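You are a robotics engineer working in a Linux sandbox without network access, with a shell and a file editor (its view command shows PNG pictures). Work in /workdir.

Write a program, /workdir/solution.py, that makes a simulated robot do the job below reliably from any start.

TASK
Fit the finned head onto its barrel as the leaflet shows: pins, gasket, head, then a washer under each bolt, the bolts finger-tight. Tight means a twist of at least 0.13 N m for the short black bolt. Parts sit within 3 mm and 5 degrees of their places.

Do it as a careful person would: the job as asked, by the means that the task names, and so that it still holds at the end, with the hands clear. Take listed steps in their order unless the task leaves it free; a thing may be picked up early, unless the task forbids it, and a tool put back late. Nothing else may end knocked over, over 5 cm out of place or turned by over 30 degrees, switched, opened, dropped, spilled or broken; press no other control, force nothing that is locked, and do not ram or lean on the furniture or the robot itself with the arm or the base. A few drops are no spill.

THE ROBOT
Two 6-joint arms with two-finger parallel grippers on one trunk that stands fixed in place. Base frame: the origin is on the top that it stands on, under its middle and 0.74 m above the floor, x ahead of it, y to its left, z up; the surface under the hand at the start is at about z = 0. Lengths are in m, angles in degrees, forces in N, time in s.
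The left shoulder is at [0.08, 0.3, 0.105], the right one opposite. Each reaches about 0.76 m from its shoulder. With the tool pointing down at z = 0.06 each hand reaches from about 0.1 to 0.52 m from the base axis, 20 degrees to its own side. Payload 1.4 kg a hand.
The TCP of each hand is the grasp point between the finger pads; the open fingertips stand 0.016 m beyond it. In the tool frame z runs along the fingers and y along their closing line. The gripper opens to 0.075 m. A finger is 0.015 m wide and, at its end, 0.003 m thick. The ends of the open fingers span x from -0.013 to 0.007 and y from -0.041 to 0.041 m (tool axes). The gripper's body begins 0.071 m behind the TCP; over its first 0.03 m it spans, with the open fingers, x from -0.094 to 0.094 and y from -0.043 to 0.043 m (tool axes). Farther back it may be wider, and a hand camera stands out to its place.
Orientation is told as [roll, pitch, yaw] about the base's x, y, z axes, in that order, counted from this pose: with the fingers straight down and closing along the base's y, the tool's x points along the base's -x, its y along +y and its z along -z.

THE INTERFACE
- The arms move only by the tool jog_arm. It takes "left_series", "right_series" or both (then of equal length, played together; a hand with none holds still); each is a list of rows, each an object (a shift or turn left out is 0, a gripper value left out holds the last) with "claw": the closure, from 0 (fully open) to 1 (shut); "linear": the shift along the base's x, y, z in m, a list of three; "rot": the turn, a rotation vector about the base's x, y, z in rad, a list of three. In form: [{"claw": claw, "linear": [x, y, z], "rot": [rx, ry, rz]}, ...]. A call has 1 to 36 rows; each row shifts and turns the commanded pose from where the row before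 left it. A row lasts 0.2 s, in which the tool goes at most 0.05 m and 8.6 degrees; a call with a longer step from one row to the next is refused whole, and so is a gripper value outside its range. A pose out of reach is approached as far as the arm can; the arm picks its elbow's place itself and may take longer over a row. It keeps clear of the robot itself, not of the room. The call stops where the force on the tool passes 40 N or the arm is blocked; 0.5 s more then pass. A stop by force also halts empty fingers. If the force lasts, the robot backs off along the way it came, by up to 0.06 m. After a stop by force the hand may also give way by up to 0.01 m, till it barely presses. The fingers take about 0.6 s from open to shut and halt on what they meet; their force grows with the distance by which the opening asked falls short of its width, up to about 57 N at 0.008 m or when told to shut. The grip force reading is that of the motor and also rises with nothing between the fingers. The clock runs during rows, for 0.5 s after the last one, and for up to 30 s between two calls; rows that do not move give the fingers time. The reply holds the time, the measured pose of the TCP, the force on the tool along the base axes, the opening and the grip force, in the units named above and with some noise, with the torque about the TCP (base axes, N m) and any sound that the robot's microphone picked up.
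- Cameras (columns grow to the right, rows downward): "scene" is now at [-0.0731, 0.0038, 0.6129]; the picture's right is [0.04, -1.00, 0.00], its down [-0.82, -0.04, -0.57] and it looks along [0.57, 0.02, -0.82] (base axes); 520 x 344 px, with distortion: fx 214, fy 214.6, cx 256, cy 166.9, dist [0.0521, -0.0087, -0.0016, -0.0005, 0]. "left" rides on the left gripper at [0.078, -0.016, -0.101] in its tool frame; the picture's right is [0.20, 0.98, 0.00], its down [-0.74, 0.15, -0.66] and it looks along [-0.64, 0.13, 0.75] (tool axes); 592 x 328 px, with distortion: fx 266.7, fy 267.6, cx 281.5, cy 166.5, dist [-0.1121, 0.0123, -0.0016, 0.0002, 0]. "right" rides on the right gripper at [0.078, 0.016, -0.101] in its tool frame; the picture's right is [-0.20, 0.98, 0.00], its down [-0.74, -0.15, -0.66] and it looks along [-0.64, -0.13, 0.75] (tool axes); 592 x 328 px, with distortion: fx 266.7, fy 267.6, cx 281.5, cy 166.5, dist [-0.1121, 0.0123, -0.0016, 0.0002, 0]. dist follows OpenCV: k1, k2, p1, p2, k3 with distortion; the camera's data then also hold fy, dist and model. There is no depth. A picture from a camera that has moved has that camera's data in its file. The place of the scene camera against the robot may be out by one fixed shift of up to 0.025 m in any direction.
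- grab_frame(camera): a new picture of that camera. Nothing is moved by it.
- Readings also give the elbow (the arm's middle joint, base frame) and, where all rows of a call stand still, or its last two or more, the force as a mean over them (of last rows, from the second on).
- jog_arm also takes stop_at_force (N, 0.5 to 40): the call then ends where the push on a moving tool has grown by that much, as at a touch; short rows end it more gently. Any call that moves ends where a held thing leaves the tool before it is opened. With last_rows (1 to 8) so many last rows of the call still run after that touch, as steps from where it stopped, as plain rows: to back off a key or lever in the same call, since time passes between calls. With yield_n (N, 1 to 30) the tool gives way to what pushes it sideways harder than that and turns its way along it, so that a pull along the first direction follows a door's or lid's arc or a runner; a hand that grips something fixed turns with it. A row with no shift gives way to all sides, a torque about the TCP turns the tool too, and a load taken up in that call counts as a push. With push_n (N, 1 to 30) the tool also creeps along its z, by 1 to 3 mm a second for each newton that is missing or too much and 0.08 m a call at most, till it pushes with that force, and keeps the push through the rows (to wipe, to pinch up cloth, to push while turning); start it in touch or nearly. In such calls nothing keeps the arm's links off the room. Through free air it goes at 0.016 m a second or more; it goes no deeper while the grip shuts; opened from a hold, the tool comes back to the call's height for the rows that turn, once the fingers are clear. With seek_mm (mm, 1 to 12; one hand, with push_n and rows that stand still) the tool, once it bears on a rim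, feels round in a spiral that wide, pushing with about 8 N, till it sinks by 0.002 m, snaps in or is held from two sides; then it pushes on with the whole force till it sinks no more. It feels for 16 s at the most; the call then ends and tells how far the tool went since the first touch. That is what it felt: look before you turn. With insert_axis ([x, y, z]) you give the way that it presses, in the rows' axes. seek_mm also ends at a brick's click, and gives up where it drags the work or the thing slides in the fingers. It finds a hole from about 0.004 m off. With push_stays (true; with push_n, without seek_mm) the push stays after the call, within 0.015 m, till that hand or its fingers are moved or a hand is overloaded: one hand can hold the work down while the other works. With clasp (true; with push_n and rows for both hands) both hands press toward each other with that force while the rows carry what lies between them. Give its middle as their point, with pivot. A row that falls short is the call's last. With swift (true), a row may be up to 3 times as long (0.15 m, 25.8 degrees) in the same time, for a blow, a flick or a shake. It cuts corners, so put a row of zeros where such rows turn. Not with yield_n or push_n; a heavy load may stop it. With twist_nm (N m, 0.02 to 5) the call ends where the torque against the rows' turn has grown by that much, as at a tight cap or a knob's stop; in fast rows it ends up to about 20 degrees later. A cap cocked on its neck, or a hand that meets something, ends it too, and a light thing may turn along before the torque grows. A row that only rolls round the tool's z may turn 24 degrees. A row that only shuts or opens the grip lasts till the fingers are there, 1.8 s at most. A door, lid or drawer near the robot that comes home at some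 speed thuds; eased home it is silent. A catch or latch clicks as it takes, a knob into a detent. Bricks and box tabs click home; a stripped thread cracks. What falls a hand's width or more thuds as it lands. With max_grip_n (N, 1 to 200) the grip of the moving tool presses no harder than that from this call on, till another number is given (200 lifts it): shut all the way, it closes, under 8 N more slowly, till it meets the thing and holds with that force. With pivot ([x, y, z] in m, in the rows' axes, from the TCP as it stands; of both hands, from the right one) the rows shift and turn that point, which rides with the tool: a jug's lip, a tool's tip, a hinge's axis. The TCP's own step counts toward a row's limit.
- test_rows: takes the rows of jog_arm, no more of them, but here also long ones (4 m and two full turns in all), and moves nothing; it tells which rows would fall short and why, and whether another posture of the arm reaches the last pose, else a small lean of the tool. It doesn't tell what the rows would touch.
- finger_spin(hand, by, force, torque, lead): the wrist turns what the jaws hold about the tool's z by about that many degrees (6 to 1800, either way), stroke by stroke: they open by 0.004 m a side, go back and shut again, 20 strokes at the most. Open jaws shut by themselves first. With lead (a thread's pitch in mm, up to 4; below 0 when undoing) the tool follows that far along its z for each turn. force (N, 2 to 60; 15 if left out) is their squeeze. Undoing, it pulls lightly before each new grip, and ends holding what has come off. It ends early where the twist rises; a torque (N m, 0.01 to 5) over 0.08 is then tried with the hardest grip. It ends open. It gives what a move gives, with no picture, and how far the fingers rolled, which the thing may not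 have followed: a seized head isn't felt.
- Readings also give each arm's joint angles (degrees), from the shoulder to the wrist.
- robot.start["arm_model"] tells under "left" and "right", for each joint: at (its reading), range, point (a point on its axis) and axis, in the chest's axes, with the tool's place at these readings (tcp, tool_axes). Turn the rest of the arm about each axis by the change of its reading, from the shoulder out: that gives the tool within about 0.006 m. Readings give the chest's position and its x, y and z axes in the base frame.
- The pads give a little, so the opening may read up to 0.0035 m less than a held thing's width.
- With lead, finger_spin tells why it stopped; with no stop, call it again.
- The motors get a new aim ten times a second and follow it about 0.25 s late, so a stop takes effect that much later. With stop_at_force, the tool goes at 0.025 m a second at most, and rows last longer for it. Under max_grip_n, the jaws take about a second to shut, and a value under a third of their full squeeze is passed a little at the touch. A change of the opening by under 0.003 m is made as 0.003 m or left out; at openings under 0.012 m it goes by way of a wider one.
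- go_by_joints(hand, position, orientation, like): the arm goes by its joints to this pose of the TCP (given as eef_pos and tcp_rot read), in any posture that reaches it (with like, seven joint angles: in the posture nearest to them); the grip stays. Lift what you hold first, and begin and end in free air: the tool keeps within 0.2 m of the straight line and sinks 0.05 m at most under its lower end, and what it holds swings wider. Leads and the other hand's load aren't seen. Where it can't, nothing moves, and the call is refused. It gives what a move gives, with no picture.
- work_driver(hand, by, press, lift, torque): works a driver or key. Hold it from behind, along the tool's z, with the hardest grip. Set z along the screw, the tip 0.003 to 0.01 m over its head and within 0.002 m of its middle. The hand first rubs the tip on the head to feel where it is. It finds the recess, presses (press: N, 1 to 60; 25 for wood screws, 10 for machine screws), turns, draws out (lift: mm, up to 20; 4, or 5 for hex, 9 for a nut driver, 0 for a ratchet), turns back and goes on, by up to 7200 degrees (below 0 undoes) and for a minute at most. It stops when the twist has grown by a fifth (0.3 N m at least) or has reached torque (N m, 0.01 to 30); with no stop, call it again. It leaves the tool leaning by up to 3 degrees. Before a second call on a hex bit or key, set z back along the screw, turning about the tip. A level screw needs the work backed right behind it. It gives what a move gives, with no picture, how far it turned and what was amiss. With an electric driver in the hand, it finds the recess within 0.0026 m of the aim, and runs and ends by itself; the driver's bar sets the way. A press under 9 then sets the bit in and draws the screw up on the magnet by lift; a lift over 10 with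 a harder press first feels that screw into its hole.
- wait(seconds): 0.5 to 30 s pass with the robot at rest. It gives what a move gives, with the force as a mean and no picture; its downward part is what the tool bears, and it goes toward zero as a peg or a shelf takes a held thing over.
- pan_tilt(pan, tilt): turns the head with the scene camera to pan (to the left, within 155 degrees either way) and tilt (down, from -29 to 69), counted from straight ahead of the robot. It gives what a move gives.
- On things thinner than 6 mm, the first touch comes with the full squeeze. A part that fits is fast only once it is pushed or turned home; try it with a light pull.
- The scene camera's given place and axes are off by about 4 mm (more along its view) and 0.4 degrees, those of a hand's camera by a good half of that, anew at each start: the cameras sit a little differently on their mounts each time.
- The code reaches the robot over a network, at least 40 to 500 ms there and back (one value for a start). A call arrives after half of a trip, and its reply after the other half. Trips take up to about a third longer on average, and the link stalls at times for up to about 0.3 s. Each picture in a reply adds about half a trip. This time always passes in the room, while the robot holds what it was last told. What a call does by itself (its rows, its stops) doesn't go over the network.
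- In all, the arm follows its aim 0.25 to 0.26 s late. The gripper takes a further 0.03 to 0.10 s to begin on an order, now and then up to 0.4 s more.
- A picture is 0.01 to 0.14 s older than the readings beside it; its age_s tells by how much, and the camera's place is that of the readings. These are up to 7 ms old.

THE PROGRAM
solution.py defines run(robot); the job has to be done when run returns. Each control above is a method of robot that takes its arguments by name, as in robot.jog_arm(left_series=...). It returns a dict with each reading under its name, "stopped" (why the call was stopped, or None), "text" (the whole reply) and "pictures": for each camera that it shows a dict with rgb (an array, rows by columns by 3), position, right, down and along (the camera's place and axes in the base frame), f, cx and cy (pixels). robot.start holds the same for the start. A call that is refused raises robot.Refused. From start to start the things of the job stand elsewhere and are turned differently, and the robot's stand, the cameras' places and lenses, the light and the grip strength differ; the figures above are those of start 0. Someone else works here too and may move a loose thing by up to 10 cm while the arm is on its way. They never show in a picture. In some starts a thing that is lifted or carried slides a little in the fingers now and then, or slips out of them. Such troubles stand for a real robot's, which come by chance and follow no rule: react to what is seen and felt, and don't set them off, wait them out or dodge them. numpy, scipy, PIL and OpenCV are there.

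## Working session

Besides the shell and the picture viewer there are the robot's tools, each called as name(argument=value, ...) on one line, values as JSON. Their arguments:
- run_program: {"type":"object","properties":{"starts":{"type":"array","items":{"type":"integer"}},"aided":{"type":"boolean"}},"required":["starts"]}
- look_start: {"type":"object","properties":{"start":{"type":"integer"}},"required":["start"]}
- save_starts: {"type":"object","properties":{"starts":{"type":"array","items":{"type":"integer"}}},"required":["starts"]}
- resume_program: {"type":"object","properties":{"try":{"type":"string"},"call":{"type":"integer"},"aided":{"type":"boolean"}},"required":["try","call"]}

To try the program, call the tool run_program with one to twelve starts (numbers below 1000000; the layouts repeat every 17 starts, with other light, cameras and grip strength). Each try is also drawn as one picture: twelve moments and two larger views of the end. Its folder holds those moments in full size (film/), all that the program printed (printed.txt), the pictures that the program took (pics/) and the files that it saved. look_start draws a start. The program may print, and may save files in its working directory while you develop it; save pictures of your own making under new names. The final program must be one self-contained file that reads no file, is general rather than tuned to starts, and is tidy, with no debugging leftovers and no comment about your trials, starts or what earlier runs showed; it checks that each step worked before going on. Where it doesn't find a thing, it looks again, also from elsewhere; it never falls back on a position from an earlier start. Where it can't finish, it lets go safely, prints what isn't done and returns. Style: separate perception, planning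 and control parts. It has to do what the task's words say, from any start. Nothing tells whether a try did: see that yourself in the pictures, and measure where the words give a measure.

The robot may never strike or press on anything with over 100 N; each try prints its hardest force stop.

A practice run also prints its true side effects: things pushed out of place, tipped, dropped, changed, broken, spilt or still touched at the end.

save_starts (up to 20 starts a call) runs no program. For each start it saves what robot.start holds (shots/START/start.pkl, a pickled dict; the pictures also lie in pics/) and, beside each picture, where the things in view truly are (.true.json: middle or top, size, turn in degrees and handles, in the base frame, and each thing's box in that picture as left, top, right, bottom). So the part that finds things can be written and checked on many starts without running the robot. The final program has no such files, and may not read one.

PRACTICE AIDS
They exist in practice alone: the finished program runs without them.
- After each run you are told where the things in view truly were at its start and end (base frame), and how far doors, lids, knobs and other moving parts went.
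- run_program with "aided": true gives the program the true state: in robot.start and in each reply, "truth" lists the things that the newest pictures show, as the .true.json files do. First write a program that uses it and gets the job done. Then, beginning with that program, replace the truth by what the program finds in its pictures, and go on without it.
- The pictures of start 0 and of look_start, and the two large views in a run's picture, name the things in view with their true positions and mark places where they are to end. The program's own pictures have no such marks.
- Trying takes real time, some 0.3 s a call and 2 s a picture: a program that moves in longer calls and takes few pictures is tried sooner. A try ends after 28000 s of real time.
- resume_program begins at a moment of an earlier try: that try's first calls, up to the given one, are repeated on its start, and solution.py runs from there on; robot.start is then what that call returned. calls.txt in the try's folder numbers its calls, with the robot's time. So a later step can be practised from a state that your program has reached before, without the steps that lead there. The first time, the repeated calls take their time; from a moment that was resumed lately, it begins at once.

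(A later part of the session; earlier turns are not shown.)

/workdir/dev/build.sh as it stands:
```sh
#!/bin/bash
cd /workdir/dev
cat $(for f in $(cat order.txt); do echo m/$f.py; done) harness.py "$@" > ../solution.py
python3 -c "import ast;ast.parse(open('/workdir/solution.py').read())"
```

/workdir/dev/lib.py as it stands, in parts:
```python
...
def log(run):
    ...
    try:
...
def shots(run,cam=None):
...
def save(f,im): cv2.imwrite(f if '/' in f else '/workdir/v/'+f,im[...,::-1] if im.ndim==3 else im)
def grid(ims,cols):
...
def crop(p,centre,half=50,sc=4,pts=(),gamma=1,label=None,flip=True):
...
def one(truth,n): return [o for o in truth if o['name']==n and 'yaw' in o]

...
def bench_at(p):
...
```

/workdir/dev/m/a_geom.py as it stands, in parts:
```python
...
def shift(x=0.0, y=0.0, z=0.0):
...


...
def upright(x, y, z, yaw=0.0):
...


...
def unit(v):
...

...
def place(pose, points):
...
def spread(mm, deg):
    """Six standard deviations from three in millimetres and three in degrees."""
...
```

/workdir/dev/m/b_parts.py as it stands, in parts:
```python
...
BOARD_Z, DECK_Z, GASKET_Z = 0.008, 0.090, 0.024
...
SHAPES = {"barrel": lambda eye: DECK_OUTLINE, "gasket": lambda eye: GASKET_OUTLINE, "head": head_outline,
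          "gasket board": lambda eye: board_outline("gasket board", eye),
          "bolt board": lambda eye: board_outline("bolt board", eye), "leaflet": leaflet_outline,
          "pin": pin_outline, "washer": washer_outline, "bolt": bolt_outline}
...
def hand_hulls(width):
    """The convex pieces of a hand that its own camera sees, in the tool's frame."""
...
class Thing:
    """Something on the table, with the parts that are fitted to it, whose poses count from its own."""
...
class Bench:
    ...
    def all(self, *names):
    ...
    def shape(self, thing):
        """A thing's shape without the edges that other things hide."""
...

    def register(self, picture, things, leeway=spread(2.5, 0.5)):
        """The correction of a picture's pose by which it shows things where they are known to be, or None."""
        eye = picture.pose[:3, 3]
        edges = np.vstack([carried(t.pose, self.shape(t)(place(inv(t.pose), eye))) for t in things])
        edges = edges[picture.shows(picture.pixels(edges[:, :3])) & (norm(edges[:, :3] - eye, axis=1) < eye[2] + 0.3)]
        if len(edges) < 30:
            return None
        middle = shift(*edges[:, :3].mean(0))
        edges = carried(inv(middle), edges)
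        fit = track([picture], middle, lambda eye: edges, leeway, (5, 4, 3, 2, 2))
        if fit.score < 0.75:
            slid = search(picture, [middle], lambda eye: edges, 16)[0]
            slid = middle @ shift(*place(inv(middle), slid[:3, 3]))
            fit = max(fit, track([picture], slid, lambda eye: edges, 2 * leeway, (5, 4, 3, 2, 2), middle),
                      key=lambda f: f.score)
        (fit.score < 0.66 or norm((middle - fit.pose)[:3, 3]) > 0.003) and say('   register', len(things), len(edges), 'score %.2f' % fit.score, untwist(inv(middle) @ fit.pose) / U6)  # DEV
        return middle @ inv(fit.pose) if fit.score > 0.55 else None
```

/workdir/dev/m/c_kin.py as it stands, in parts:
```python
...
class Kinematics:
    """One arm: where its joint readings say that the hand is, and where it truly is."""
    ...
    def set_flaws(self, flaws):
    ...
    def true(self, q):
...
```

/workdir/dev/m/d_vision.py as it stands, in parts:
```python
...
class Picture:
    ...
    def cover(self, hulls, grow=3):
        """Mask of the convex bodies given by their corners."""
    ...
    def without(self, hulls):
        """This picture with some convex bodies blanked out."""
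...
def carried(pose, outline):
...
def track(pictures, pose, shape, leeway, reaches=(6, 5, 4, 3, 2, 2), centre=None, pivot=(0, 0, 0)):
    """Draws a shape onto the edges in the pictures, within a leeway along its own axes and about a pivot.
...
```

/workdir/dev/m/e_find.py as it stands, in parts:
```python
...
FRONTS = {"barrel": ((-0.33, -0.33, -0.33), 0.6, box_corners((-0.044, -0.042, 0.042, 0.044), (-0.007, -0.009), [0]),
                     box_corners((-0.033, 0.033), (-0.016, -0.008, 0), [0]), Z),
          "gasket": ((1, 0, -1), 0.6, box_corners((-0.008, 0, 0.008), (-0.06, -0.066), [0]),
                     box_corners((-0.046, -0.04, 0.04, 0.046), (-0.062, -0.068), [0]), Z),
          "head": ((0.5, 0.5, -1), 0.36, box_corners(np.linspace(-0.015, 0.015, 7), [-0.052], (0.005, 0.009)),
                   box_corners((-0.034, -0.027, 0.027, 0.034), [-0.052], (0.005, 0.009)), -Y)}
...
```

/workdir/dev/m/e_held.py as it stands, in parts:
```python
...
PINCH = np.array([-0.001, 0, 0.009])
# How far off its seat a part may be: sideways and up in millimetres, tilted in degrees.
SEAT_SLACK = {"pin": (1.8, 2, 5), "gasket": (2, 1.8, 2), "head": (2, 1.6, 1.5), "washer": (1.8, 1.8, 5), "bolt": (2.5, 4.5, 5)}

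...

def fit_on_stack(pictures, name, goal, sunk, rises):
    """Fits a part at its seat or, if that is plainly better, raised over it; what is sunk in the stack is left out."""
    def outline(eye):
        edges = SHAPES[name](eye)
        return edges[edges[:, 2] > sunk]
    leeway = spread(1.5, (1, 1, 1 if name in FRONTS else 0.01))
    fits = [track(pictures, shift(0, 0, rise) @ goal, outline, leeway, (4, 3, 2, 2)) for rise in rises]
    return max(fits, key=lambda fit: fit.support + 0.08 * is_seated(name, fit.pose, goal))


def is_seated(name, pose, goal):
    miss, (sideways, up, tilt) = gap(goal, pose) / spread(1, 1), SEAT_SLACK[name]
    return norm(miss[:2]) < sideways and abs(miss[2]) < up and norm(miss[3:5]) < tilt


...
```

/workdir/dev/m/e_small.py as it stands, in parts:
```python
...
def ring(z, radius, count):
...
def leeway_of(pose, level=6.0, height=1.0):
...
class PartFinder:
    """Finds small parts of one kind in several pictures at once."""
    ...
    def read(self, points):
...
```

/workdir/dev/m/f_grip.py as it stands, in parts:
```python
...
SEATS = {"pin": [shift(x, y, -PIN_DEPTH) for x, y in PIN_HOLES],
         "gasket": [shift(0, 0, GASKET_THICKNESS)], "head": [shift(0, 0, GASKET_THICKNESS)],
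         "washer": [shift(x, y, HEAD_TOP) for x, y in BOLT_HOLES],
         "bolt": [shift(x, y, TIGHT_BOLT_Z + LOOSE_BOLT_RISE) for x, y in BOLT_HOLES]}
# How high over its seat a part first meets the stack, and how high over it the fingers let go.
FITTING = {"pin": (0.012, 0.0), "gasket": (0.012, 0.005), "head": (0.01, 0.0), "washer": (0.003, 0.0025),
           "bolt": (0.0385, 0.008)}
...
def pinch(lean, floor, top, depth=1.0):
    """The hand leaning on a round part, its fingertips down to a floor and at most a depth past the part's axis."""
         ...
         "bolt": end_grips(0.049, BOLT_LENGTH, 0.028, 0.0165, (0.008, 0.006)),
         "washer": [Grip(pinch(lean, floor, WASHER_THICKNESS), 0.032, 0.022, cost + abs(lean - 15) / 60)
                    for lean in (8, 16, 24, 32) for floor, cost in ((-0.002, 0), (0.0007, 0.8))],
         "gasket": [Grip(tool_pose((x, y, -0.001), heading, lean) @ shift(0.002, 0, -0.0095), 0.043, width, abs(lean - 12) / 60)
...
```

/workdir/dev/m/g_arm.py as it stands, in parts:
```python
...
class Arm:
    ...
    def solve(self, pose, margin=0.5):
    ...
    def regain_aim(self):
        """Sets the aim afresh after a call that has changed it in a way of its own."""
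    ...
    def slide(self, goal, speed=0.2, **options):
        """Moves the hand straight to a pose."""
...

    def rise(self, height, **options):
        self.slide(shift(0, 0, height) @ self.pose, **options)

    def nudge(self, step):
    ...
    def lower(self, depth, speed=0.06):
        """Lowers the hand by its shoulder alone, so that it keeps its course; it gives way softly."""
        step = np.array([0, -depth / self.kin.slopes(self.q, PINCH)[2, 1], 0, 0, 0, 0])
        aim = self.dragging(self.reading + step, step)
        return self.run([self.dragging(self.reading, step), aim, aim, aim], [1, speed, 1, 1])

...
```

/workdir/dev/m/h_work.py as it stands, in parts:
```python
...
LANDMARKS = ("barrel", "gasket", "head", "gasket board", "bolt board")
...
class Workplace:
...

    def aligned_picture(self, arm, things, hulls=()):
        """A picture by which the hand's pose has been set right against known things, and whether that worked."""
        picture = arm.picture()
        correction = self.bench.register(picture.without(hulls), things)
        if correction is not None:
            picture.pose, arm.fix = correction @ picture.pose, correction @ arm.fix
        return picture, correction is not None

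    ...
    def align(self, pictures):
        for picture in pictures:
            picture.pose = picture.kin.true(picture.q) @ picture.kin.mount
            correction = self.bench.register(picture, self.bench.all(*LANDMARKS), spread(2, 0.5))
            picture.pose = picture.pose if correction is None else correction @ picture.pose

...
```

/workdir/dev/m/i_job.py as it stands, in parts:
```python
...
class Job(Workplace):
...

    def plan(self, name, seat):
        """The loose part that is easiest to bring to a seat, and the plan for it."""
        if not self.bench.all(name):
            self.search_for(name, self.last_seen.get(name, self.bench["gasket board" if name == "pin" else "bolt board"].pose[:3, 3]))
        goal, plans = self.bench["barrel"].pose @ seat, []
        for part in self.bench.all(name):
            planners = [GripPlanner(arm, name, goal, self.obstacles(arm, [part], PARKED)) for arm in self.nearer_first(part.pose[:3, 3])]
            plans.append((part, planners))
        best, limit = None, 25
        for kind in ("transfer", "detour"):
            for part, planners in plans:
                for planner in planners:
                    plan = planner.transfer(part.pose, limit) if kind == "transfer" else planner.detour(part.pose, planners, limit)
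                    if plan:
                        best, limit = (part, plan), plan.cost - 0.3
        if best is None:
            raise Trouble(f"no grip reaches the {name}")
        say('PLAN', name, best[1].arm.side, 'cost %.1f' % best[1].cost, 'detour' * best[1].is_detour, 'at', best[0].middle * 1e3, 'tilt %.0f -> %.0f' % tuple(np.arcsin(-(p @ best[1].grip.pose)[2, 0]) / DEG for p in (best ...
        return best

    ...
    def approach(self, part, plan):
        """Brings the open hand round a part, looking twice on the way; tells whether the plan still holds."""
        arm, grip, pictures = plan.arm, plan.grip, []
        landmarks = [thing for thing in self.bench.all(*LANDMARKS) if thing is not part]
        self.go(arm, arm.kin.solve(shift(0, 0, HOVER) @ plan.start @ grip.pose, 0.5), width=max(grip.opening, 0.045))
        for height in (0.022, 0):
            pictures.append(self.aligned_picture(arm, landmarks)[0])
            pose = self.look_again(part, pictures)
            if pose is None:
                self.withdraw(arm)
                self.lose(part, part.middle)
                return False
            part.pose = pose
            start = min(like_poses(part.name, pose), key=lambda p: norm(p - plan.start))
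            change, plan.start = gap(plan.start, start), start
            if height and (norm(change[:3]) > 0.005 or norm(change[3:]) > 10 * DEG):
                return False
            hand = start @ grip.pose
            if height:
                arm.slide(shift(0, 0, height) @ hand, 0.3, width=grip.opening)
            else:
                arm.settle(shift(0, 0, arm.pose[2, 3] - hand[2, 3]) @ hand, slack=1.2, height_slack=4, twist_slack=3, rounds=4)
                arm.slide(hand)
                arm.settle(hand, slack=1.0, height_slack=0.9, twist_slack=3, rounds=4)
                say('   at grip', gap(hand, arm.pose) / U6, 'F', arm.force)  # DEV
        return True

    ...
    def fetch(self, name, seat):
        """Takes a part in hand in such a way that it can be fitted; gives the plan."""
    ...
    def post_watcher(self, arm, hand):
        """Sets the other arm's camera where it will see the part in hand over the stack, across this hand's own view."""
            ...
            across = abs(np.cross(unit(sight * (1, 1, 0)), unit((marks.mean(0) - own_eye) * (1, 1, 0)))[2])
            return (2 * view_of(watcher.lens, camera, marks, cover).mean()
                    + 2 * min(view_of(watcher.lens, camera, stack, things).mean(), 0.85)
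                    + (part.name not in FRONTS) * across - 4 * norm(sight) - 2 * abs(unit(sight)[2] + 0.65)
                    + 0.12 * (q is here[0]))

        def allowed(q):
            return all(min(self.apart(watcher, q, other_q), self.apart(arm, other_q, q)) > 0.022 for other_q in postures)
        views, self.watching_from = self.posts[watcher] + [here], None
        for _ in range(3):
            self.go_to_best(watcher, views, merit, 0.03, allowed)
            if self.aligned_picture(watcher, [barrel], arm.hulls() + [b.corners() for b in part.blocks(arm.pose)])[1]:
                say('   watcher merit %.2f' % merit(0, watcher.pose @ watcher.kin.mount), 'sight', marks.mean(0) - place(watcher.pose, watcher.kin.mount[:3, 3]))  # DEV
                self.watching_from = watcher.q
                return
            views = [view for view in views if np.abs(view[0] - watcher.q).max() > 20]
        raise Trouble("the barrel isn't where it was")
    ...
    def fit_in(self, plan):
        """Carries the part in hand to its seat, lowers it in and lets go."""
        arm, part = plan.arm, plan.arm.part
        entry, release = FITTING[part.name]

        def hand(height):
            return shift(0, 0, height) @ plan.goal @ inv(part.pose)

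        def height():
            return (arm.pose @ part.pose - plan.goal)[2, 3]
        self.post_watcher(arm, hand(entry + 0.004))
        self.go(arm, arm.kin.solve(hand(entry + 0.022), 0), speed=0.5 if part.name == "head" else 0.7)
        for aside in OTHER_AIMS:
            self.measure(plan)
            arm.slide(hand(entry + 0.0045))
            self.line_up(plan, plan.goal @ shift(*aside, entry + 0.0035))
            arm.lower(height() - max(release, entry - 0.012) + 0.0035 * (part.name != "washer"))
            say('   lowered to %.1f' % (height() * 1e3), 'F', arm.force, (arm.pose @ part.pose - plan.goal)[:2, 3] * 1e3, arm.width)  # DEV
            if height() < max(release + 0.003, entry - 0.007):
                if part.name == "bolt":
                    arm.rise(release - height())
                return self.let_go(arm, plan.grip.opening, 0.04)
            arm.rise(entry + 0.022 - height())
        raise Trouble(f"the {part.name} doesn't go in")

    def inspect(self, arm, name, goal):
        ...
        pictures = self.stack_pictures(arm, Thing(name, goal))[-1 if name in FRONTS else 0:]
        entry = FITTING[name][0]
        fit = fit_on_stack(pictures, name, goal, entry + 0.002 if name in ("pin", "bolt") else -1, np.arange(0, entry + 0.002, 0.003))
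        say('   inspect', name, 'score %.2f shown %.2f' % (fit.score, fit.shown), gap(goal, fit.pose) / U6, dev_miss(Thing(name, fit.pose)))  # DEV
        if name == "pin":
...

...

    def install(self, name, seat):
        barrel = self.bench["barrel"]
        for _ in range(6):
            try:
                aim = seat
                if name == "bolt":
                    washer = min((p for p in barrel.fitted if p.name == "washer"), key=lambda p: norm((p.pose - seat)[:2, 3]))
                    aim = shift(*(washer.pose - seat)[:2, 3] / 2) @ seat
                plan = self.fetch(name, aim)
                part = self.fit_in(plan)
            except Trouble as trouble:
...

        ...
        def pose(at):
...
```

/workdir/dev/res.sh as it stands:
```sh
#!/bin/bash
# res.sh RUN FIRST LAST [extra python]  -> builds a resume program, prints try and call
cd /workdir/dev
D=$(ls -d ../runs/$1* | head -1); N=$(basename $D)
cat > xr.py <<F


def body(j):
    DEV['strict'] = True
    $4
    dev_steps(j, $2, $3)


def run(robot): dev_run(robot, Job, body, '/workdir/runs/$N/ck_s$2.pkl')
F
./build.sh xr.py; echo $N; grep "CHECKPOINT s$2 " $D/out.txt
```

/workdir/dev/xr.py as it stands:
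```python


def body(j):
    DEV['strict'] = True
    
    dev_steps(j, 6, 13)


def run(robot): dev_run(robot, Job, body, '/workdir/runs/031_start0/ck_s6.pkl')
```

View /workdir/v/a.png

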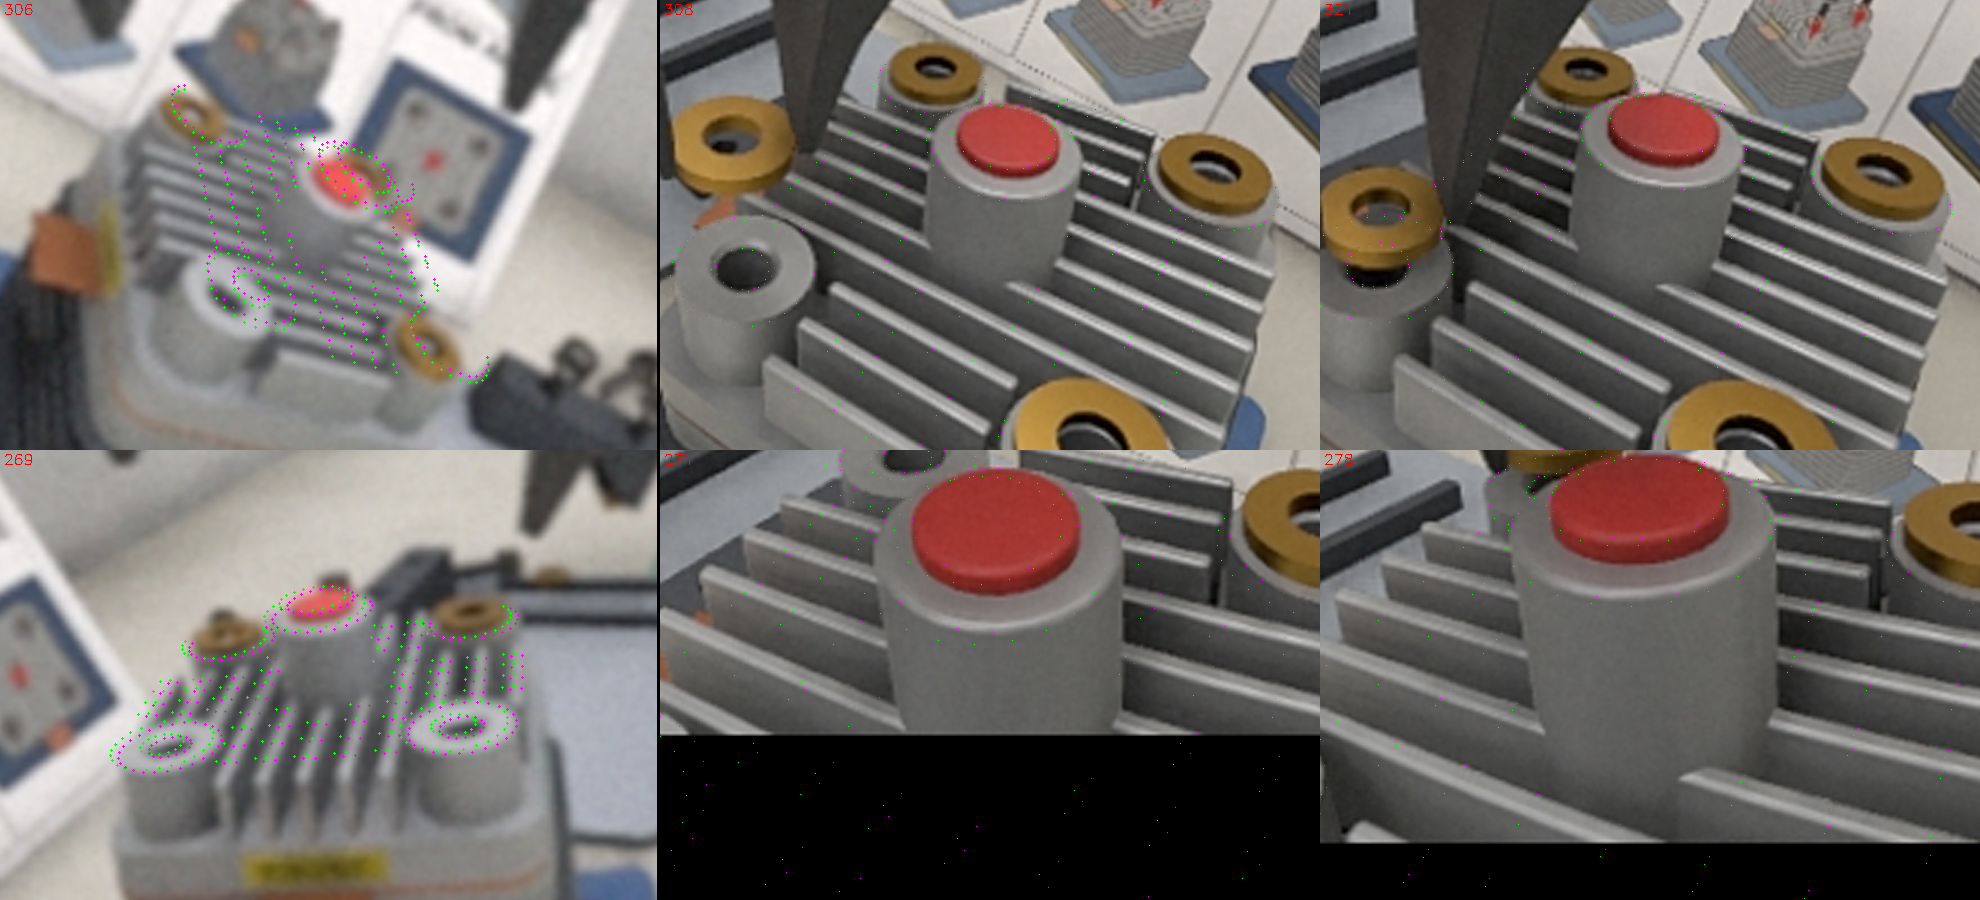

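```bash
cd /workdir/dev; rm -f ../v/a.png; cat > t1.py <<'E'
exec(open('lib.py').read())
S={p.n:p for p in shots('031')+shots('032')}
ims=[]
for n in (185,194,199,297,308,321):
    p=S[n]
    ims.append(crop(p,place(p.tool,PINCH+(0,0,.005)),(65,55),4,gamma=.8))
save('a.png',grid(ims,3))
for run,a,b in (('031',186,213),('032',298,327)):
  prev=None
  for name,k,r,x in log(run)[1:]:
    if a<=x['n']<=b:
        if prev is not None:
            K=Kinematics('right'); K.set_flaws(x['right'][1]); H=K.true(x['right'][0])
            W=[o for o in prev.get('truth') or [] if o['name']=='thick washer']
            if W:
                o=min(W,key=lambda o:norm(o['centre']-H[:3,3])); print(x['n']-1,(place(inv(H),np.array(o['centre'])+(.0077,.0017,0))*1e3).round(1),o['tilt'],end=' | ')
        prev=r
  print()
E
python3 t1.py
```

```text
186 [ 8.3  1.6 36.3] 0 | 187 [ 3.5  0.6 15.2] 0 | 188 [ 1.3  0.7 11.9] 0 | 189 [ 1.4  1.5 12. ] 3 | 190 [ 1.5  1.2 11.4] 3 | 191 [ 1.5  1.2 11.4] 3 | 192 [ 1.5  1.2 11.4] 3 | 193 [ 1.9  0.6 11.2] 3 | 194 [ 1.9  0.6 11.2] 3 | 195 [ 1.9  0.6 11.2] 3 | 196 [ 1.6  0.1 11.5] 3 | 197 [ 1.9  0.8 11.7] 4 | 198 [ 2.  -0.2 11.7] 4 | 199 [ 2.  -0.2 11.7] 4 | 200 [ 2.  -0.2 11.7] 4 | 201 [ 1.8  0.4 11.2] 4 | 202 [ 1.6  0.2 11.4] 4 | 203 [ 2.7  0.1 11.9] 4 | 204 [ 2.5  0.1 10.8] 4 | 205 [ 1.8  0.7 11.1] 4 | 206 [ 2.3 -0.4 11.4] 4 | 207 [ 2.3 -0.3 11.1] 4 | 208 [ 2.1 -0.  10.9] 4 | 209 [ 2.5 -0.  11.3] 4 | 210 [ 2.5 -0.  11.3] 4 | 211 [ 2.5 -0.  11.3] 4 | 212 [ 2.3 -0.  10.6] 4 | 
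298 [ 2.4  1.4 38.3] 0 | 299 [ 2.8  1.  38.5] 0 | 300 [ 1.5  1.3 19.2] 0 | 301 [-1.9  1.  15.8] 0 | 302 [-1.   1.  17.3] 0 | 303 [-0.3  1.4 16. ] 1 | 304 [ 0.1  1.3 16.7] 2 | 305 [ 0.1  1.3 16.7] 2 | 306 [ 0.1  1.3 16.7] 2 | 307 [ 0.5  1.1 16.2] 3 | 308 [ 0.5  1.1 16.2] 3 | 309 [ 0.5  1.1 16.2] 3 | 310 [ 0.3  0.9 17. ] 2 | 311 [ 0.8  1.5 16.6] 2 | 312 [ 0.5  1.1 17.3] 2 | 313 [ 0.6  0.3 17.2] 2 | 314 [ 1.   0.9 16.9] 2 | 315 [ 1.1  0.2 16.7] 2 | 316 [ 1.3  0.1 17.3] 2 | 317 [ 0.5  0.3 17. ] 2 | 318 [ 0.5  0.2 17.2] 2 | 319 [ 0.3  0.7 16.7] 1 | 320 [ 0.   0.7 16.6] 1 | 321 [ 0.   0.7 16.6] 1 | 322 [ 0.   0.7 16.6] 1 | 323 [ 0.9  0.2 16.7] 2 | 324 [ 0.9  0.2 16.7] 2 | 325 [ 0.9  0.2 16.7] 2 | 326 [ 0.5 -0.6 16.6] 2 | 
```

View /workdir/v/a.png

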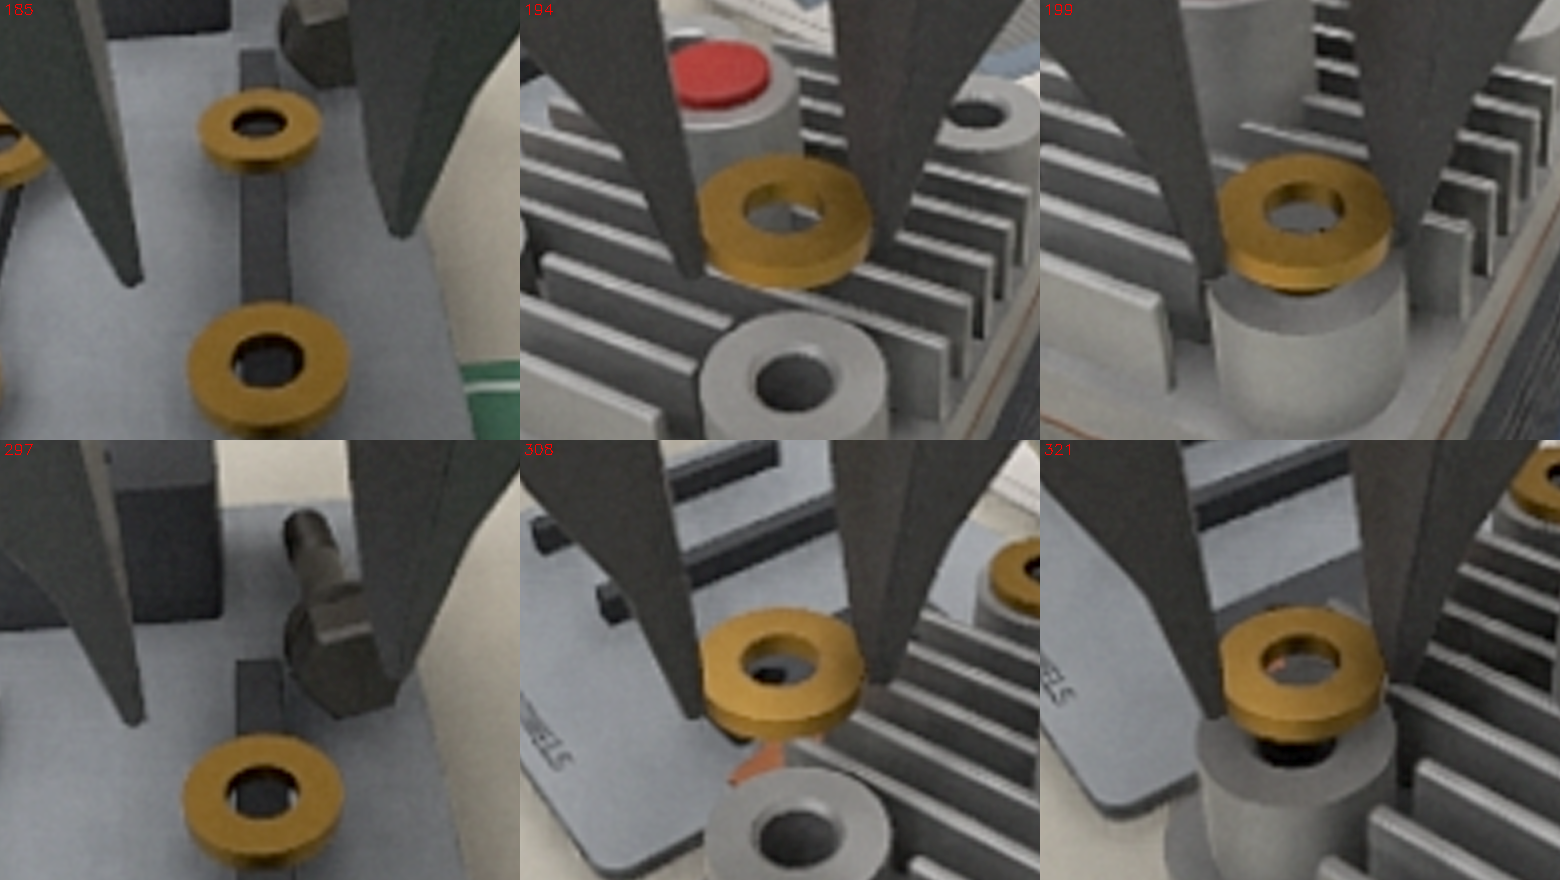

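```bash
cd /workdir/dev; cat > t2.py <<'E'
exec(open('lib.py').read())
S={p.n:p for p in shots('027') if p.n<79}; S.update({p.n:p for p in shots('029')}); S.update({p.n:p for p in shots('031')+shots('032')})
for name,a,b in (('pin',55,57),('pin',80,82),('washer',183,185),('washer',220,222),('washer',258,260),('washer',295,297)):
    P=[S[a],S[b]]; B=bench_at(P[0]); H=P[1].tool
    part=min(B.all(name),key=lambda t:norm((t.middle-place(H,PINCH))[:2])); base=[p.tool@p.kin.mount for p in P]
    print(name,a,'survey',(place(inv(H),part.middle)*1e3).round(1))
    for lab,lee,hl,use in (('none',None,1,2),('none3',None,3,2),('last5',None,5,1),('tight',spread(.8,.2),1,2),('tight2',spread(.8,.2),2,2),('loose',spread(2.5,.5),1,2)):
        cs=[]
        for p,c in zip(P,base):
            p.pose=c; k=B.register(p,B.all(*LANDMARKS),lee) if lee is not None else None
            if k is not None: p.pose=k@c; cs.append(((p.pose-c)[:3,3]*1e3).round(1))
        F=PartFinder(name,P,B); f=track(P[-use:],part.pose,F.shape(part.pose),leeway_of(part.pose,4,hl),(4,3,2,2))
        Hn=P[1].pose@inv(P[1].kin.mount)
        print('    %-7s'%lab,(place(inv(Hn),Thing(name,f.pose).middle)*1e3).round(1),'%.2f'%f.score,*cs)
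E
python3 t2.py
```

```text
pin 55 survey [14.7  1.2 37.4]
    none    [13.9  1.6 37.6] 0.50
    none3   [14.   1.6 37.5] 0.51
    last5   [15.1  1.2 35.5] 0.61
    tight   [13.7  1.6 37.8] 0.50 [-0.5 -1.1 -0. ] [-1.  -0.8 -0.3]
    tight2  [13.6  1.6 38.1] 0.50 [-0.5 -1.1 -0. ] [-1.  -0.8 -0.3]
    loose   [13.5  1.6 38.2] 0.49 [-0.7 -0.8  0. ] [-1.2 -0.8 -0.2]
pin 80 survey [15.6  1.4 37. ]
    none    [15.4  1.6 36.9] 0.59
    none3   [15.4  1.5 36.8] 0.58
    last5   [15.7  1.4 36.3] 0.62
    tight   [15.   1.6 37.6] 0.60 [-0.5  0.3  0.1] [-1.1  0.2  0.5]
    tight2  [15.1  1.6 37.4] 0.60 [-0.5  0.3  0.1] [-1.1  0.2  0.5]
    loose   [14.9  1.6 37.8] 0.58 [-1.   1.1  0.7] [-1.3  0.4  0.5]
washer 183 survey [ 9.9  0.7 36.2]
    none    [10.4  0.7 35.5] 0.69
    none3   [10.6  0.8 34.8] 0.71
    last5   [10.   0.9 36. ] 0.92
    tight   [10.4  0.9 35.4] 0.93 [0.4 0.8 0. ] [ 0.8 -0.1 -0.2]
    tight2  [10.5  0.9 35.1] 0.93 [0.4 0.8 0. ] [ 0.8 -0.1 -0.2]
    loose   [ 9.4  0.7 36.8] 0.93 [ 2.  -0.1 -0.6] [ 1.  -0.4 -0.7]
washer 220 survey [14.9 -0.4 35.2]
    none    [14.9 -0.3 34.6] 0.95
    none3   [15.  -0.3 34.3] 0.96
    last5   [14.8 -0.5 34.7] 0.92
    tight   [14.9 -0.5 34.5] 0.93 [ 0.5 -0.3 -0.2] [ 0.4  0.  -0.6]
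    tight2  [14.9 -0.5 34.5] 0.93 [ 0.5 -0.3 -0.2] [ 0.4  0.  -0.6]
    loose   [14.7 -0.6 34.8] 0.93 [ 1.6 -1.1 -0.2] [ 0.9 -0.3 -0.7]
washer 258 survey [16.1  1.  34.5]
    none    [15.8  0.9 34.4] 0.92
    none3   [15.9  0.9 34.3] 0.93
    last5   [16.3  0.9 33.5] 0.89
    tight   [16.6  0.8 32.8] 0.92 [ 1.  -0.4 -1.9] [ 0.9  0.4 -0.7]
    tight2  [16.7  0.9 32.7] 0.92 [ 1.  -0.4 -1.9] [ 0.9  0.4 -0.7]
    loose   [16.7  0.8 32.6] 0.91 [ 1.1 -0.8 -2.4] [ 1.   0.2 -1.2]
washer 295 survey [ 7.4  2.  37.8]
    none    [ 7.5  2.2 37.6] 0.69
    none3   [ 7.6  2.2 37.5] 0.69
    last5   [ 7.9  1.2 37.2] 0.92
    tight   [ 7.6  1.3 37.6] 0.93 [ 0.6 -0.5 -0.4] [ 0.6  0.4 -0.5]
    tight2  [ 7.5  1.3 37.9] 0.94 [ 0.6 -0.5 -0.4] [ 0.6  0.4 -0.5]
    loose   [10.2  1.9 33.1] 0.78 [ 1.6 -2.  -1.6] [ 4.1 -2.4 -3.6]
```

```bash
cd /workdir/dev; rm -f ../v/a.png; cat > t1.py <<'E'
exec(open('lib.py').read())
S={p.n:p for p in shots('031')+shots('032')}
ims=[]
for n,k in ((195,0),(211,0),(234,1),(249,1),(272,2),(286,2),(309,3),(325,3)):
    p=S[n]; b=bench_at(p); B=b['barrel']
    ims.append(crop(p,place(B.pose@SEATS['washer'][k],(0,0,.015)),(40,40),5,gamma=.8))
save('a.png',grid(ims,4))
E
python3 t1.py
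```

```text
(no output)
```

View /workdir/v/a.png

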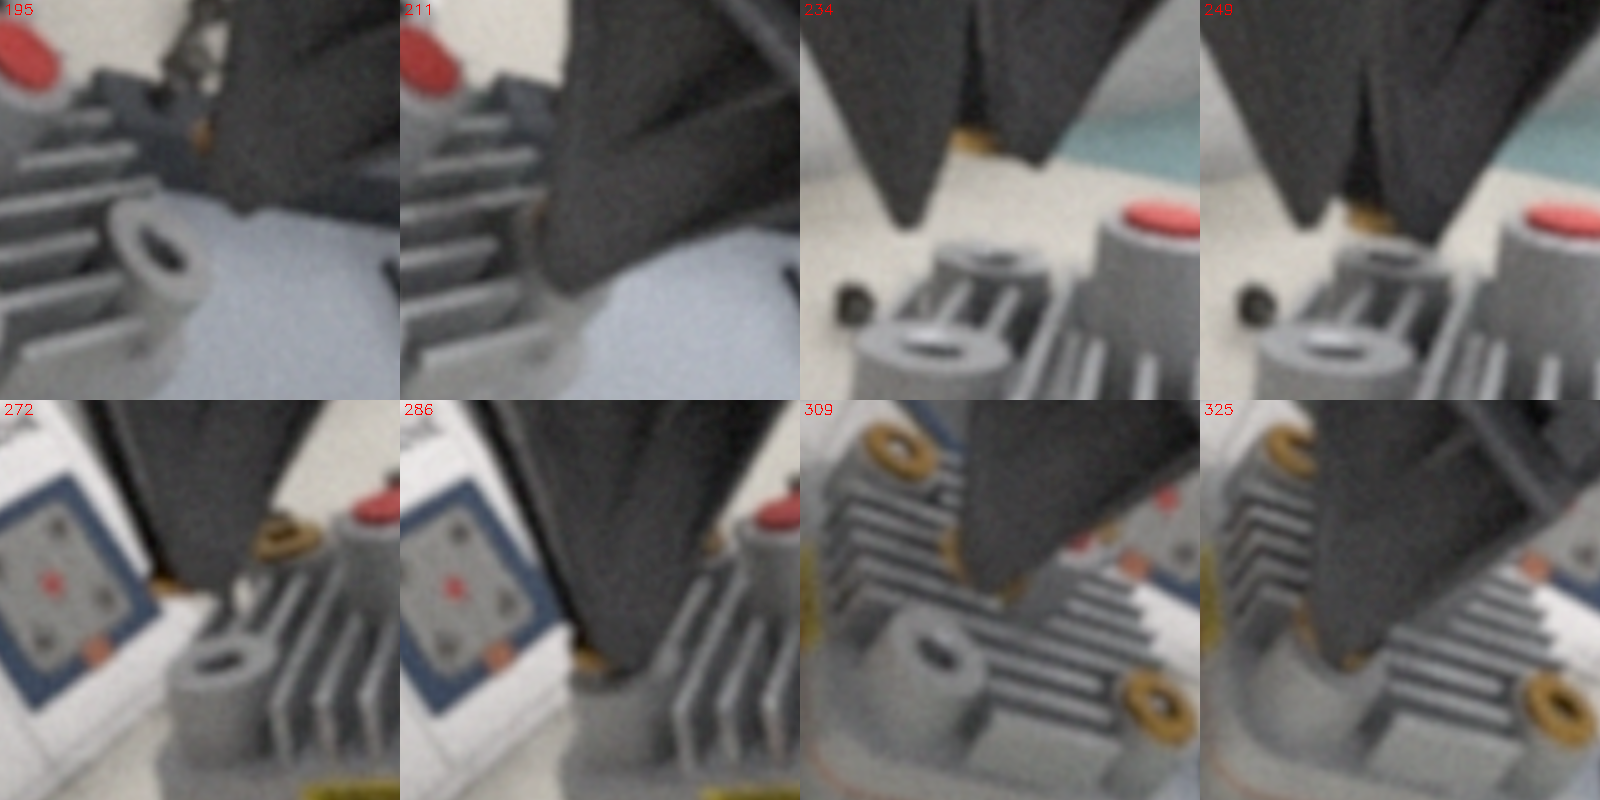

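```bash
cd /workdir/dev; cat > t2.py <<'E'
exec(open('lib.py').read())
S={p.n:p for p in shots('031')+shots('032')}
for lean,ns in ((16,(194,199,210)),(24,(233,243,248)),(32,(271,278,285)),(16,(308,321,324))):
    held=inv(pinch(lean,-.002,.004))
    print('plan',(Thing('washer',held).middle*1e3).round(1))
    for n in ns:
        p=S[n]; B=bench_at(p); b=B['barrel']; k=B.register(p,[b]); H=k@p.tool
        T=p.truth; bo=one(T,'finned cylinder barrel')[0]; W=upright(*bo['centre'][:2],DECK_Z,bo['yaw'])
        o=max(one(T,'thick washer'),key=lambda o:o['centre'][2]); t=place(inv(H)@b.pose@inv(W),np.array(o['centre'])+(.0006,-.0008,0))
        print('  ',n,'true',(t*1e3).round(1),end=' ')
        p.pose=p.kin.mount
        for grow in (3,0,None):
            p.hidden=p.cover(hand_hulls(p.w),grow) if grow is not None else p.hidden&False
            ray=unit(held[:3,3]-p.pose[:3,3])
            fs=[track([p],shift(*ray*d),lambda eye:carried(held,SHAPES['washer'](place(inv(held),eye))),spread((5,.8,5),(1,3,1)),(4,3,2,2,2),pivot=PINCH) for d in (-.002,.002)]
            f=max(fs,key=lambda f:f.support)
            print('|',(Thing('washer',f.pose@held).middle*1e3).round(1),'%.2f'%f.score,end=' ')
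        print()
E
python3 t2.py
```

```text
plan [ 1.3  0.  12.2]
   194 true [ 1.6  0.1 11. ] | [3.1 0.1 9. ] 0.73 | [ 2.  -0.2 10.6] 0.73 | [ 2.2 -0.1 10.4] 0.65 
   199 true [ 2.  -0.9 11.5] | [ 2.7 -0.1  9.4] 0.83 | [ 3.  -0.1  8.9] 0.82 | [ 1.9 -0.3 10.5] 0.75 
   210 true [ 2.2 -0.6 11.1] | [ 1.4 -0.4 11.3] 0.90 | [ 1.6 -0.3 11.1] 0.89 | [ 1.7 -0.3 10.9] 0.82 
plan [ 2.3  0.  12.3]
   233 true [ 2.6 -0.5 12.9] | [ 3.4  0.  11. ] 0.85 | [ 3.1 -0.  11.4] 0.88 | [ 2.5 -0.2 12.3] 0.79 
   243 true [ 1.7 -0.1 13.5] | [ 2.5 -0.1 12.3] 0.85 | [ 2.6 -0.1 12.1] 0.88 | [ 2.8 -0.1 11.9] 0.77 
   248 true [ 2.5 -0.2 12.7] | [ 3.9  0.1 10.1] 0.81 | [ 3.6  0.1 10.7] 0.84 | [ 2.8 -0.1 11.9] 0.72 
plan [ 3.   0.  12.2]
   271 true [ 2.3 -0.  13.2] | [ 3.1  0.1 10.8] 0.85 | [ 3.   0.  10.9] 0.85 | [ 0.7 -0.3 14.2] 0.75 
   278 true [ 1.6 -0.7 12.6] | [ 2.7  0.1 11.4] 0.77 | [ 2.3 -0.  11.8] 0.80 | [ 0.6 -0.4 14.4] 0.76 
   285 true [ 2.5 -0.2 12.4] | [ 3.   0.1 10.9] 0.81 | [ 2.7 -0.  11.4] 0.80 | [ 0.4 -0.4 14.6] 0.73 
plan [ 1.3  0.  12.2]
   308 true [ 0.2 -0.9 16.1] | [ 0.8 -0.1 14.9] 0.90 | [ 0.6 -0.1 15.1] 0.88 | [ 0.9  0.  14.6] 0.75 
   321 true [-0.4 -0.2 16.5] | [ 1.3  0.  14.2] 0.90 | [ 2.1  0.2 13. ] 0.89 | [ 1.5  0.1 13.8] 0.73 
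   324 true [ 0.1 -0.8 16.8] | [ 1.9  0.1 13.3] 0.90 | [ 1.7  0.1 13.5] 0.91 | [ 1.4  0.  14. ] 0.77 
```

```bash
cd /workdir/dev; python3 - <<'E'
s=open('m/g_arm.py').read()
s=s.replace('''    def rise(self, height, **options):
        self.slide(shift(0, 0, height) @ self.pose, **options)
''','''    def rise(self, height):
        """Moves the hand straight up or down; at the edge of its reach, by the shoulder alone."""
        goal = shift(0, 0, height) @ self.pose
        if self.kin.solve(inv(self.fix) @ goal, 1) is None:
            self.lower(-height, 0.2)
        else:
            self.slide(goal)
''')
s=s.replace('''it gives way softly."""
''','''it gives way softly."""
        self.regain_aim()
''')
open('m/g_arm.py','w').write(s)

s=open('m/h_work.py').read()
s=s.replace('''    def aligned_picture(self, arm, things, hulls=()):
        """A picture by which the hand's pose has been set right against known things, and whether that worked."""
        picture = arm.picture()
        correction = self.bench.register(picture.without(hulls), things)
''','''    def aligned_picture(self, arm, things, hulls=()):
        """A picture by which the hand's pose has been set right against known things, and whether that worked."""
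        picture = arm.picture()
        leeway = spread(2, 0.4) if things == [self.bench["barrel"]] else spread(0.8, 0.2)
        correction = self.bench.register(picture.without(hulls), things, leeway)
''')
s=s.replace("self.bench.all(*LANDMARKS), spread(2, 0.5))","self.bench.all(*LANDMARKS), spread(1.2, 0.3))")
open('m/h_work.py','w').write(s)
s=open('m/b_parts.py').read()
s=s.replace("def register(self, picture, things, leeway=spread(2.5, 0.5)):","def register(self, picture, things, leeway):")
open('m/b_parts.py','w').write(s)

s=open('m/e_held.py').read()
a=s.index("def fit_on_stack"); b=s.index("def is_seated")
s=s[:a]+'''def fit_on_stack(pictures, name, goal):
    """Fits a part at its seat or, if that is plainly better, beside or over it; what is sunk in the stack is left out."""
    sunk = {"pin": 0.014, "bolt": 0.04}.get(name, -1)

    def outline(eye):
        edges = SHAPES[name](eye)
        return edges[edges[:, 2] > sunk]
    if name == "washer":
        offsets, leeway = [(0, 0, 0), *ring(0, 0.003, 6), *ring(0, 0.006, 10)], spread((2, 2, 0.15), (0.5, 0.5, 0.01))
    else:
        offsets = Z * np.arange(0, 0.042 if name == "bolt" else 0.014, 0.003)[:, None]
        leeway = spread(1.5, (1, 1, 1 if name in FRONTS else 0.01))
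    fits = [track(pictures, shift(*offset) @ goal, outline, leeway, (4, 3, 2, 2)) for offset in offsets]
    return max(fits, key=lambda fit: fit.support + 0.08 * is_seated(name, fit.pose, goal))


'''+s[b:]
s=s.replace('"washer": (1.8, 1.8, 5)','"washer": (1.7, 1.8, 5)')
open('m/e_held.py','w').write(s)

s=open('m/i_job.py').read()
s=s.replace('''        entry = FITTING[name][0]
        fit = fit_on_stack(pictures, name, goal, entry + 0.002 if name in ("pin", "bolt") else -1, np.arange(0, entry + 0.002, 0.003))
''','''        fit = fit_on_stack(pictures, name, goal)
''')
s=s.replace('''        self.post_watcher(arm, hand(entry + 0.004))
''','''        self.watching_from = None
        if part.name != "washer":
            self.post_watcher(arm, hand(entry + 0.004))
''').replace("views, self.watching_from = self.posts[watcher] + [here], None","views = self.posts[watcher] + [here]")
s=s.replace('''        goal, plans = self.bench["barrel"].pose @ seat, []
        for part in self.bench.all(name):
''','''        goal, plans = self.bench["barrel"].pose @ seat, []
        for part in [part for part in self.bench.all(name) if self.is_on_stack(part)] or self.bench.all(name):
''')
s=s.replace('''    def plan(self, name, seat):''','''    def is_on_stack(self, part):
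        return np.all(np.abs(place(inv(self.bench["barrel"].pose), part.middle)) < (0.065, 0.06, 0.075))

    def plan(self, name, seat):''')
s=s.replace('''        landmarks = [thing for thing in self.bench.all(*LANDMARKS) if thing is not part]
''','''        landmarks = [thing for thing in self.bench.all(*LANDMARKS[:1 if self.is_on_stack(part) else None]) if thing is not part]
''')
open('m/i_job.py','w').write(s)
s=open('m/f_grip.py').read()
s=s.replace("cost + abs(lean - 15) / 60)\n                    for lean in (8, 16, 24, 32)","cost + lean / 60)\n                    for lean in (0, 8, 16, 24, 32)")
open('m/f_grip.py','w').write(s)
E
./res.sh 032 7 13
```

```text
032_start0
[293 510s c3] CHECKPOINT s7 call 293
```

resume_program(try="032_start0", call=293, aided=true)

```text
start 0: the program ran to its end; ended at 568 s after 31 calls; force stops 0; side effects: none; picture: runs/033_start0/film.png
truly, at the start (base frame, m): finned cylinder barrel middle [0.321, 0.064, 0.045], turned -163.0 degrees; locating pin middle [0.311, 0.442, 0.012], turned -25.0 degrees; locating pin middle [0.44, 0.215, 0.02], turned 163.0 degrees; copper head gasket middle [0.379, 0.336, 0.023], turned -89.0 degrees; finned cylinder head middle [0.279, -0.151, 0.036], turned 166.0 degrees; thick washer middle [0.313, -0.247, 0.018], turned -90.0 degrees; thick washer middle [0.313, -0.297, 0.018], turned -90.0 degrees; thick washer middle [0.373, -0.247, 0.018], turned -90.0 degrees; thick washer middle [0.373, -0.297, 0.018], turned -90.0 degrees; short black bolt middle [0.443, -0.116, 0.037], turned -90.0 degrees; short black bolt middle [0.443, -0.166, 0.037], turned -90.0 degrees; short black bolt middle [0.425, -0.31, 0.016], turned 56.0 degrees; short black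 bolt middle [0.54, -0.212, 0.008], turned 44.0 degrees; gasket board middle [0.378, 0.301, 0.011], turned -89.0 degrees; bolt board middle [0.368, -0.191, 0.019], turned -90.0 degrees; leaflet middle [0.609, 0.106, 0.133], turned -89.0 degrees
truly, at the end (base frame, m): finned cylinder barrel middle [0.321, 0.064, 0.045], turned -163.0 degrees; copper head gasket middle [0.318, 0.075, 0.091], turned -163.0 degrees; finned cylinder head middle [0.321, 0.065, 0.12], turned -163.0 degrees; thick washer middle [0.348, 0.108, 0.126], turned -76.0 degrees; thick washer middle [0.294, 0.022, 0.126], turned -45.0 degrees; thick washer middle [0.367, 0.044, 0.126], turned -43.0 degrees; thick washer middle [0.276, 0.088, 0.126], turned -33.0 degrees; short black bolt middle [0.443, -0.116, 0.037], turned -90.0 degrees; short black bolt middle [0.443, -0.166, 0.037], turned -90.0 degrees; short black bolt middle [0.54, -0.212, 0.008], turned 44.0 degrees; gasket board middle [0.378, 0.301, 0.011], turned -89.0 degrees; leaflet middle [0.609, 0.106, 0.133], turned -89.0 degrees; bolt board middle [0.368, -0.191, 0.019], turned -90.0 degrees
```

```bash
cd /workdir; cut -c1-200 runs/033*/out.txt | sed '/^Traceback/,/^During/{/Trouble\|Error\|, in /!d}' | tail -130
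```

```text
[293 0s c0] ===== 7 washer 3
[293 0s c1] PLAN washer right cost 0.3  at [ 380.81 -296.27   17.9 ] tilt 16 -> 16
[295 516s c1]    look washer trust 1.09 [ 0.47  0.02 -0.17] {vs true [ 0.6 -1.1 -0.6] tilt 0}
[297 519s c1]    look washer trust 1.26 [-0.08 -0.08  0.22] {vs true [ 0.5 -1.2 -0.3] tilt 0}
[301 526s c1]    at grip [ 0.88 -0.18 -0.74  0.27  0.14 -0.23] F [ 0.  -0.2 -0.3]
[302 528s c1]    gripped 0.0217
[306 542s c1]    measure washer score 0.88 shown 0.65 [ 0.1  -0.1   0.14  0.15  0.21  0.01] {vs true [ 0.2 -1.3  0.4] tilt 2}
[310 548s c1]    measure washer score 0.90 shown 0.65 [ 0.03 -0.11  0.19  0.13 -0.07  0.01] {vs true [-0.6 -1.1  1.3] tilt 1}
[310 548s c1]    miss [-1.66  1.54 -0.76  0.22  0.05  0.68] {vs true [-0.6 -1.1  1.3] tilt 1}
[319 560s c1]    measure washer score 0.88 shown 0.65 [ 0.   -0.13  0.27  0.13 -0.32  0.01] {vs true [-0.  -1.1  1.4] tilt 1}
[319 560s c1]    miss [-0.24 -0.47 -0.9  -0.18 -0.56 -0.45] {vs true [-0.  -1.1  1.4] tilt 1}
[320 562s c1]    lowered to 4.2 F [-0.6 -0.8  2.3] [0.31 0.57] 0.0217
[324 568s c1]    inspect washer score 0.87 shown 1.00 [ 1.21  1.88  0.02  0.04 -0.02  0.  ] {vs true [-0.1 -0.7  0. ] tilt 0}
trying again, because the washer isn't on its seat
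  File "solution.py", line 2458, in dev_run
  File "solution.py", line 2490, in body
  File "solution.py", line 2483, in dev_steps
  File "solution.py", line 2332, in install
AssertionError
```

```bash
cd /workdir/dev; python3 - <<'E'
s=open('m/f_grip.py').read()
s=s.replace("((-0.002, 0), (0.0007, 0.8))","((-0.0013, 0), (0.0007, 0.8))").replace('"washer": (0.003, 0.0025)','"washer": (0.001, 0.001)')
open('m/f_grip.py','w').write(s)
s=open('m/e_held.py').read()
s=s.replace('"washer": (1.7, 1.8, 5)','"washer": (2.2, 1.8, 5)')
open('m/e_held.py','w').write(s)
s=open('m/i_job.py').read()
s=s.replace(''' + 0.0035 * (part.name != "washer"))''',''' + (0.0015 if part.name == "washer" else 0.0035))''')
s=s.replace('''            if height() < max(release + 0.003, entry - 0.007):''','''            if height() < max(release + 0.0035, entry - 0.007):''')
s=s.replace('''                aim = seat
                if name == "bolt":
                    washer = min((p for p in barrel.fitted if p.name == "washer"), key=lambda p: norm((p.pose - seat)[:2, 3]))
                    aim = shift(*(washer.pose - seat)[:2, 3] / 2) @ seat
                plan = self.fetch(name, aim)
''','''                plan = self.fetch(name, self.aim_for(name, seat))
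''')
s=s.replace('''    def install(self''','''    def aim_for(self, name, seat):
        """Where a part is brought down: a bolt has to pass its washer, which may lie a little aside."""
        if name != "bolt":
            return seat
        aside = min(((part.pose - seat)[:2, 3] for part in self.bench["barrel"].fitted if part.name == "washer"), key=norm)
        return shift(*unit(aside) * max(norm(aside) / 2, norm(aside) - 0.0007)) @ seat

    def install(self''')
open('m/i_job.py','w').write(s)
E
./res.sh 032 7 13; cat > show.sh <<'E'
#!/bin/bash
for r in "$@"; do cut -c1-200 /workdir/runs/$r*/out.txt | sed '/^Traceback/,/^\[/{/Trouble\|Error\|, in \|^\[/!d}' | sed 's/ c[0-9]*\]/]/; s/  */ /g'; done
E
chmod +x show.sh
```

```text
032_start0
[293 510s c3] CHECKPOINT s7 call 293
```

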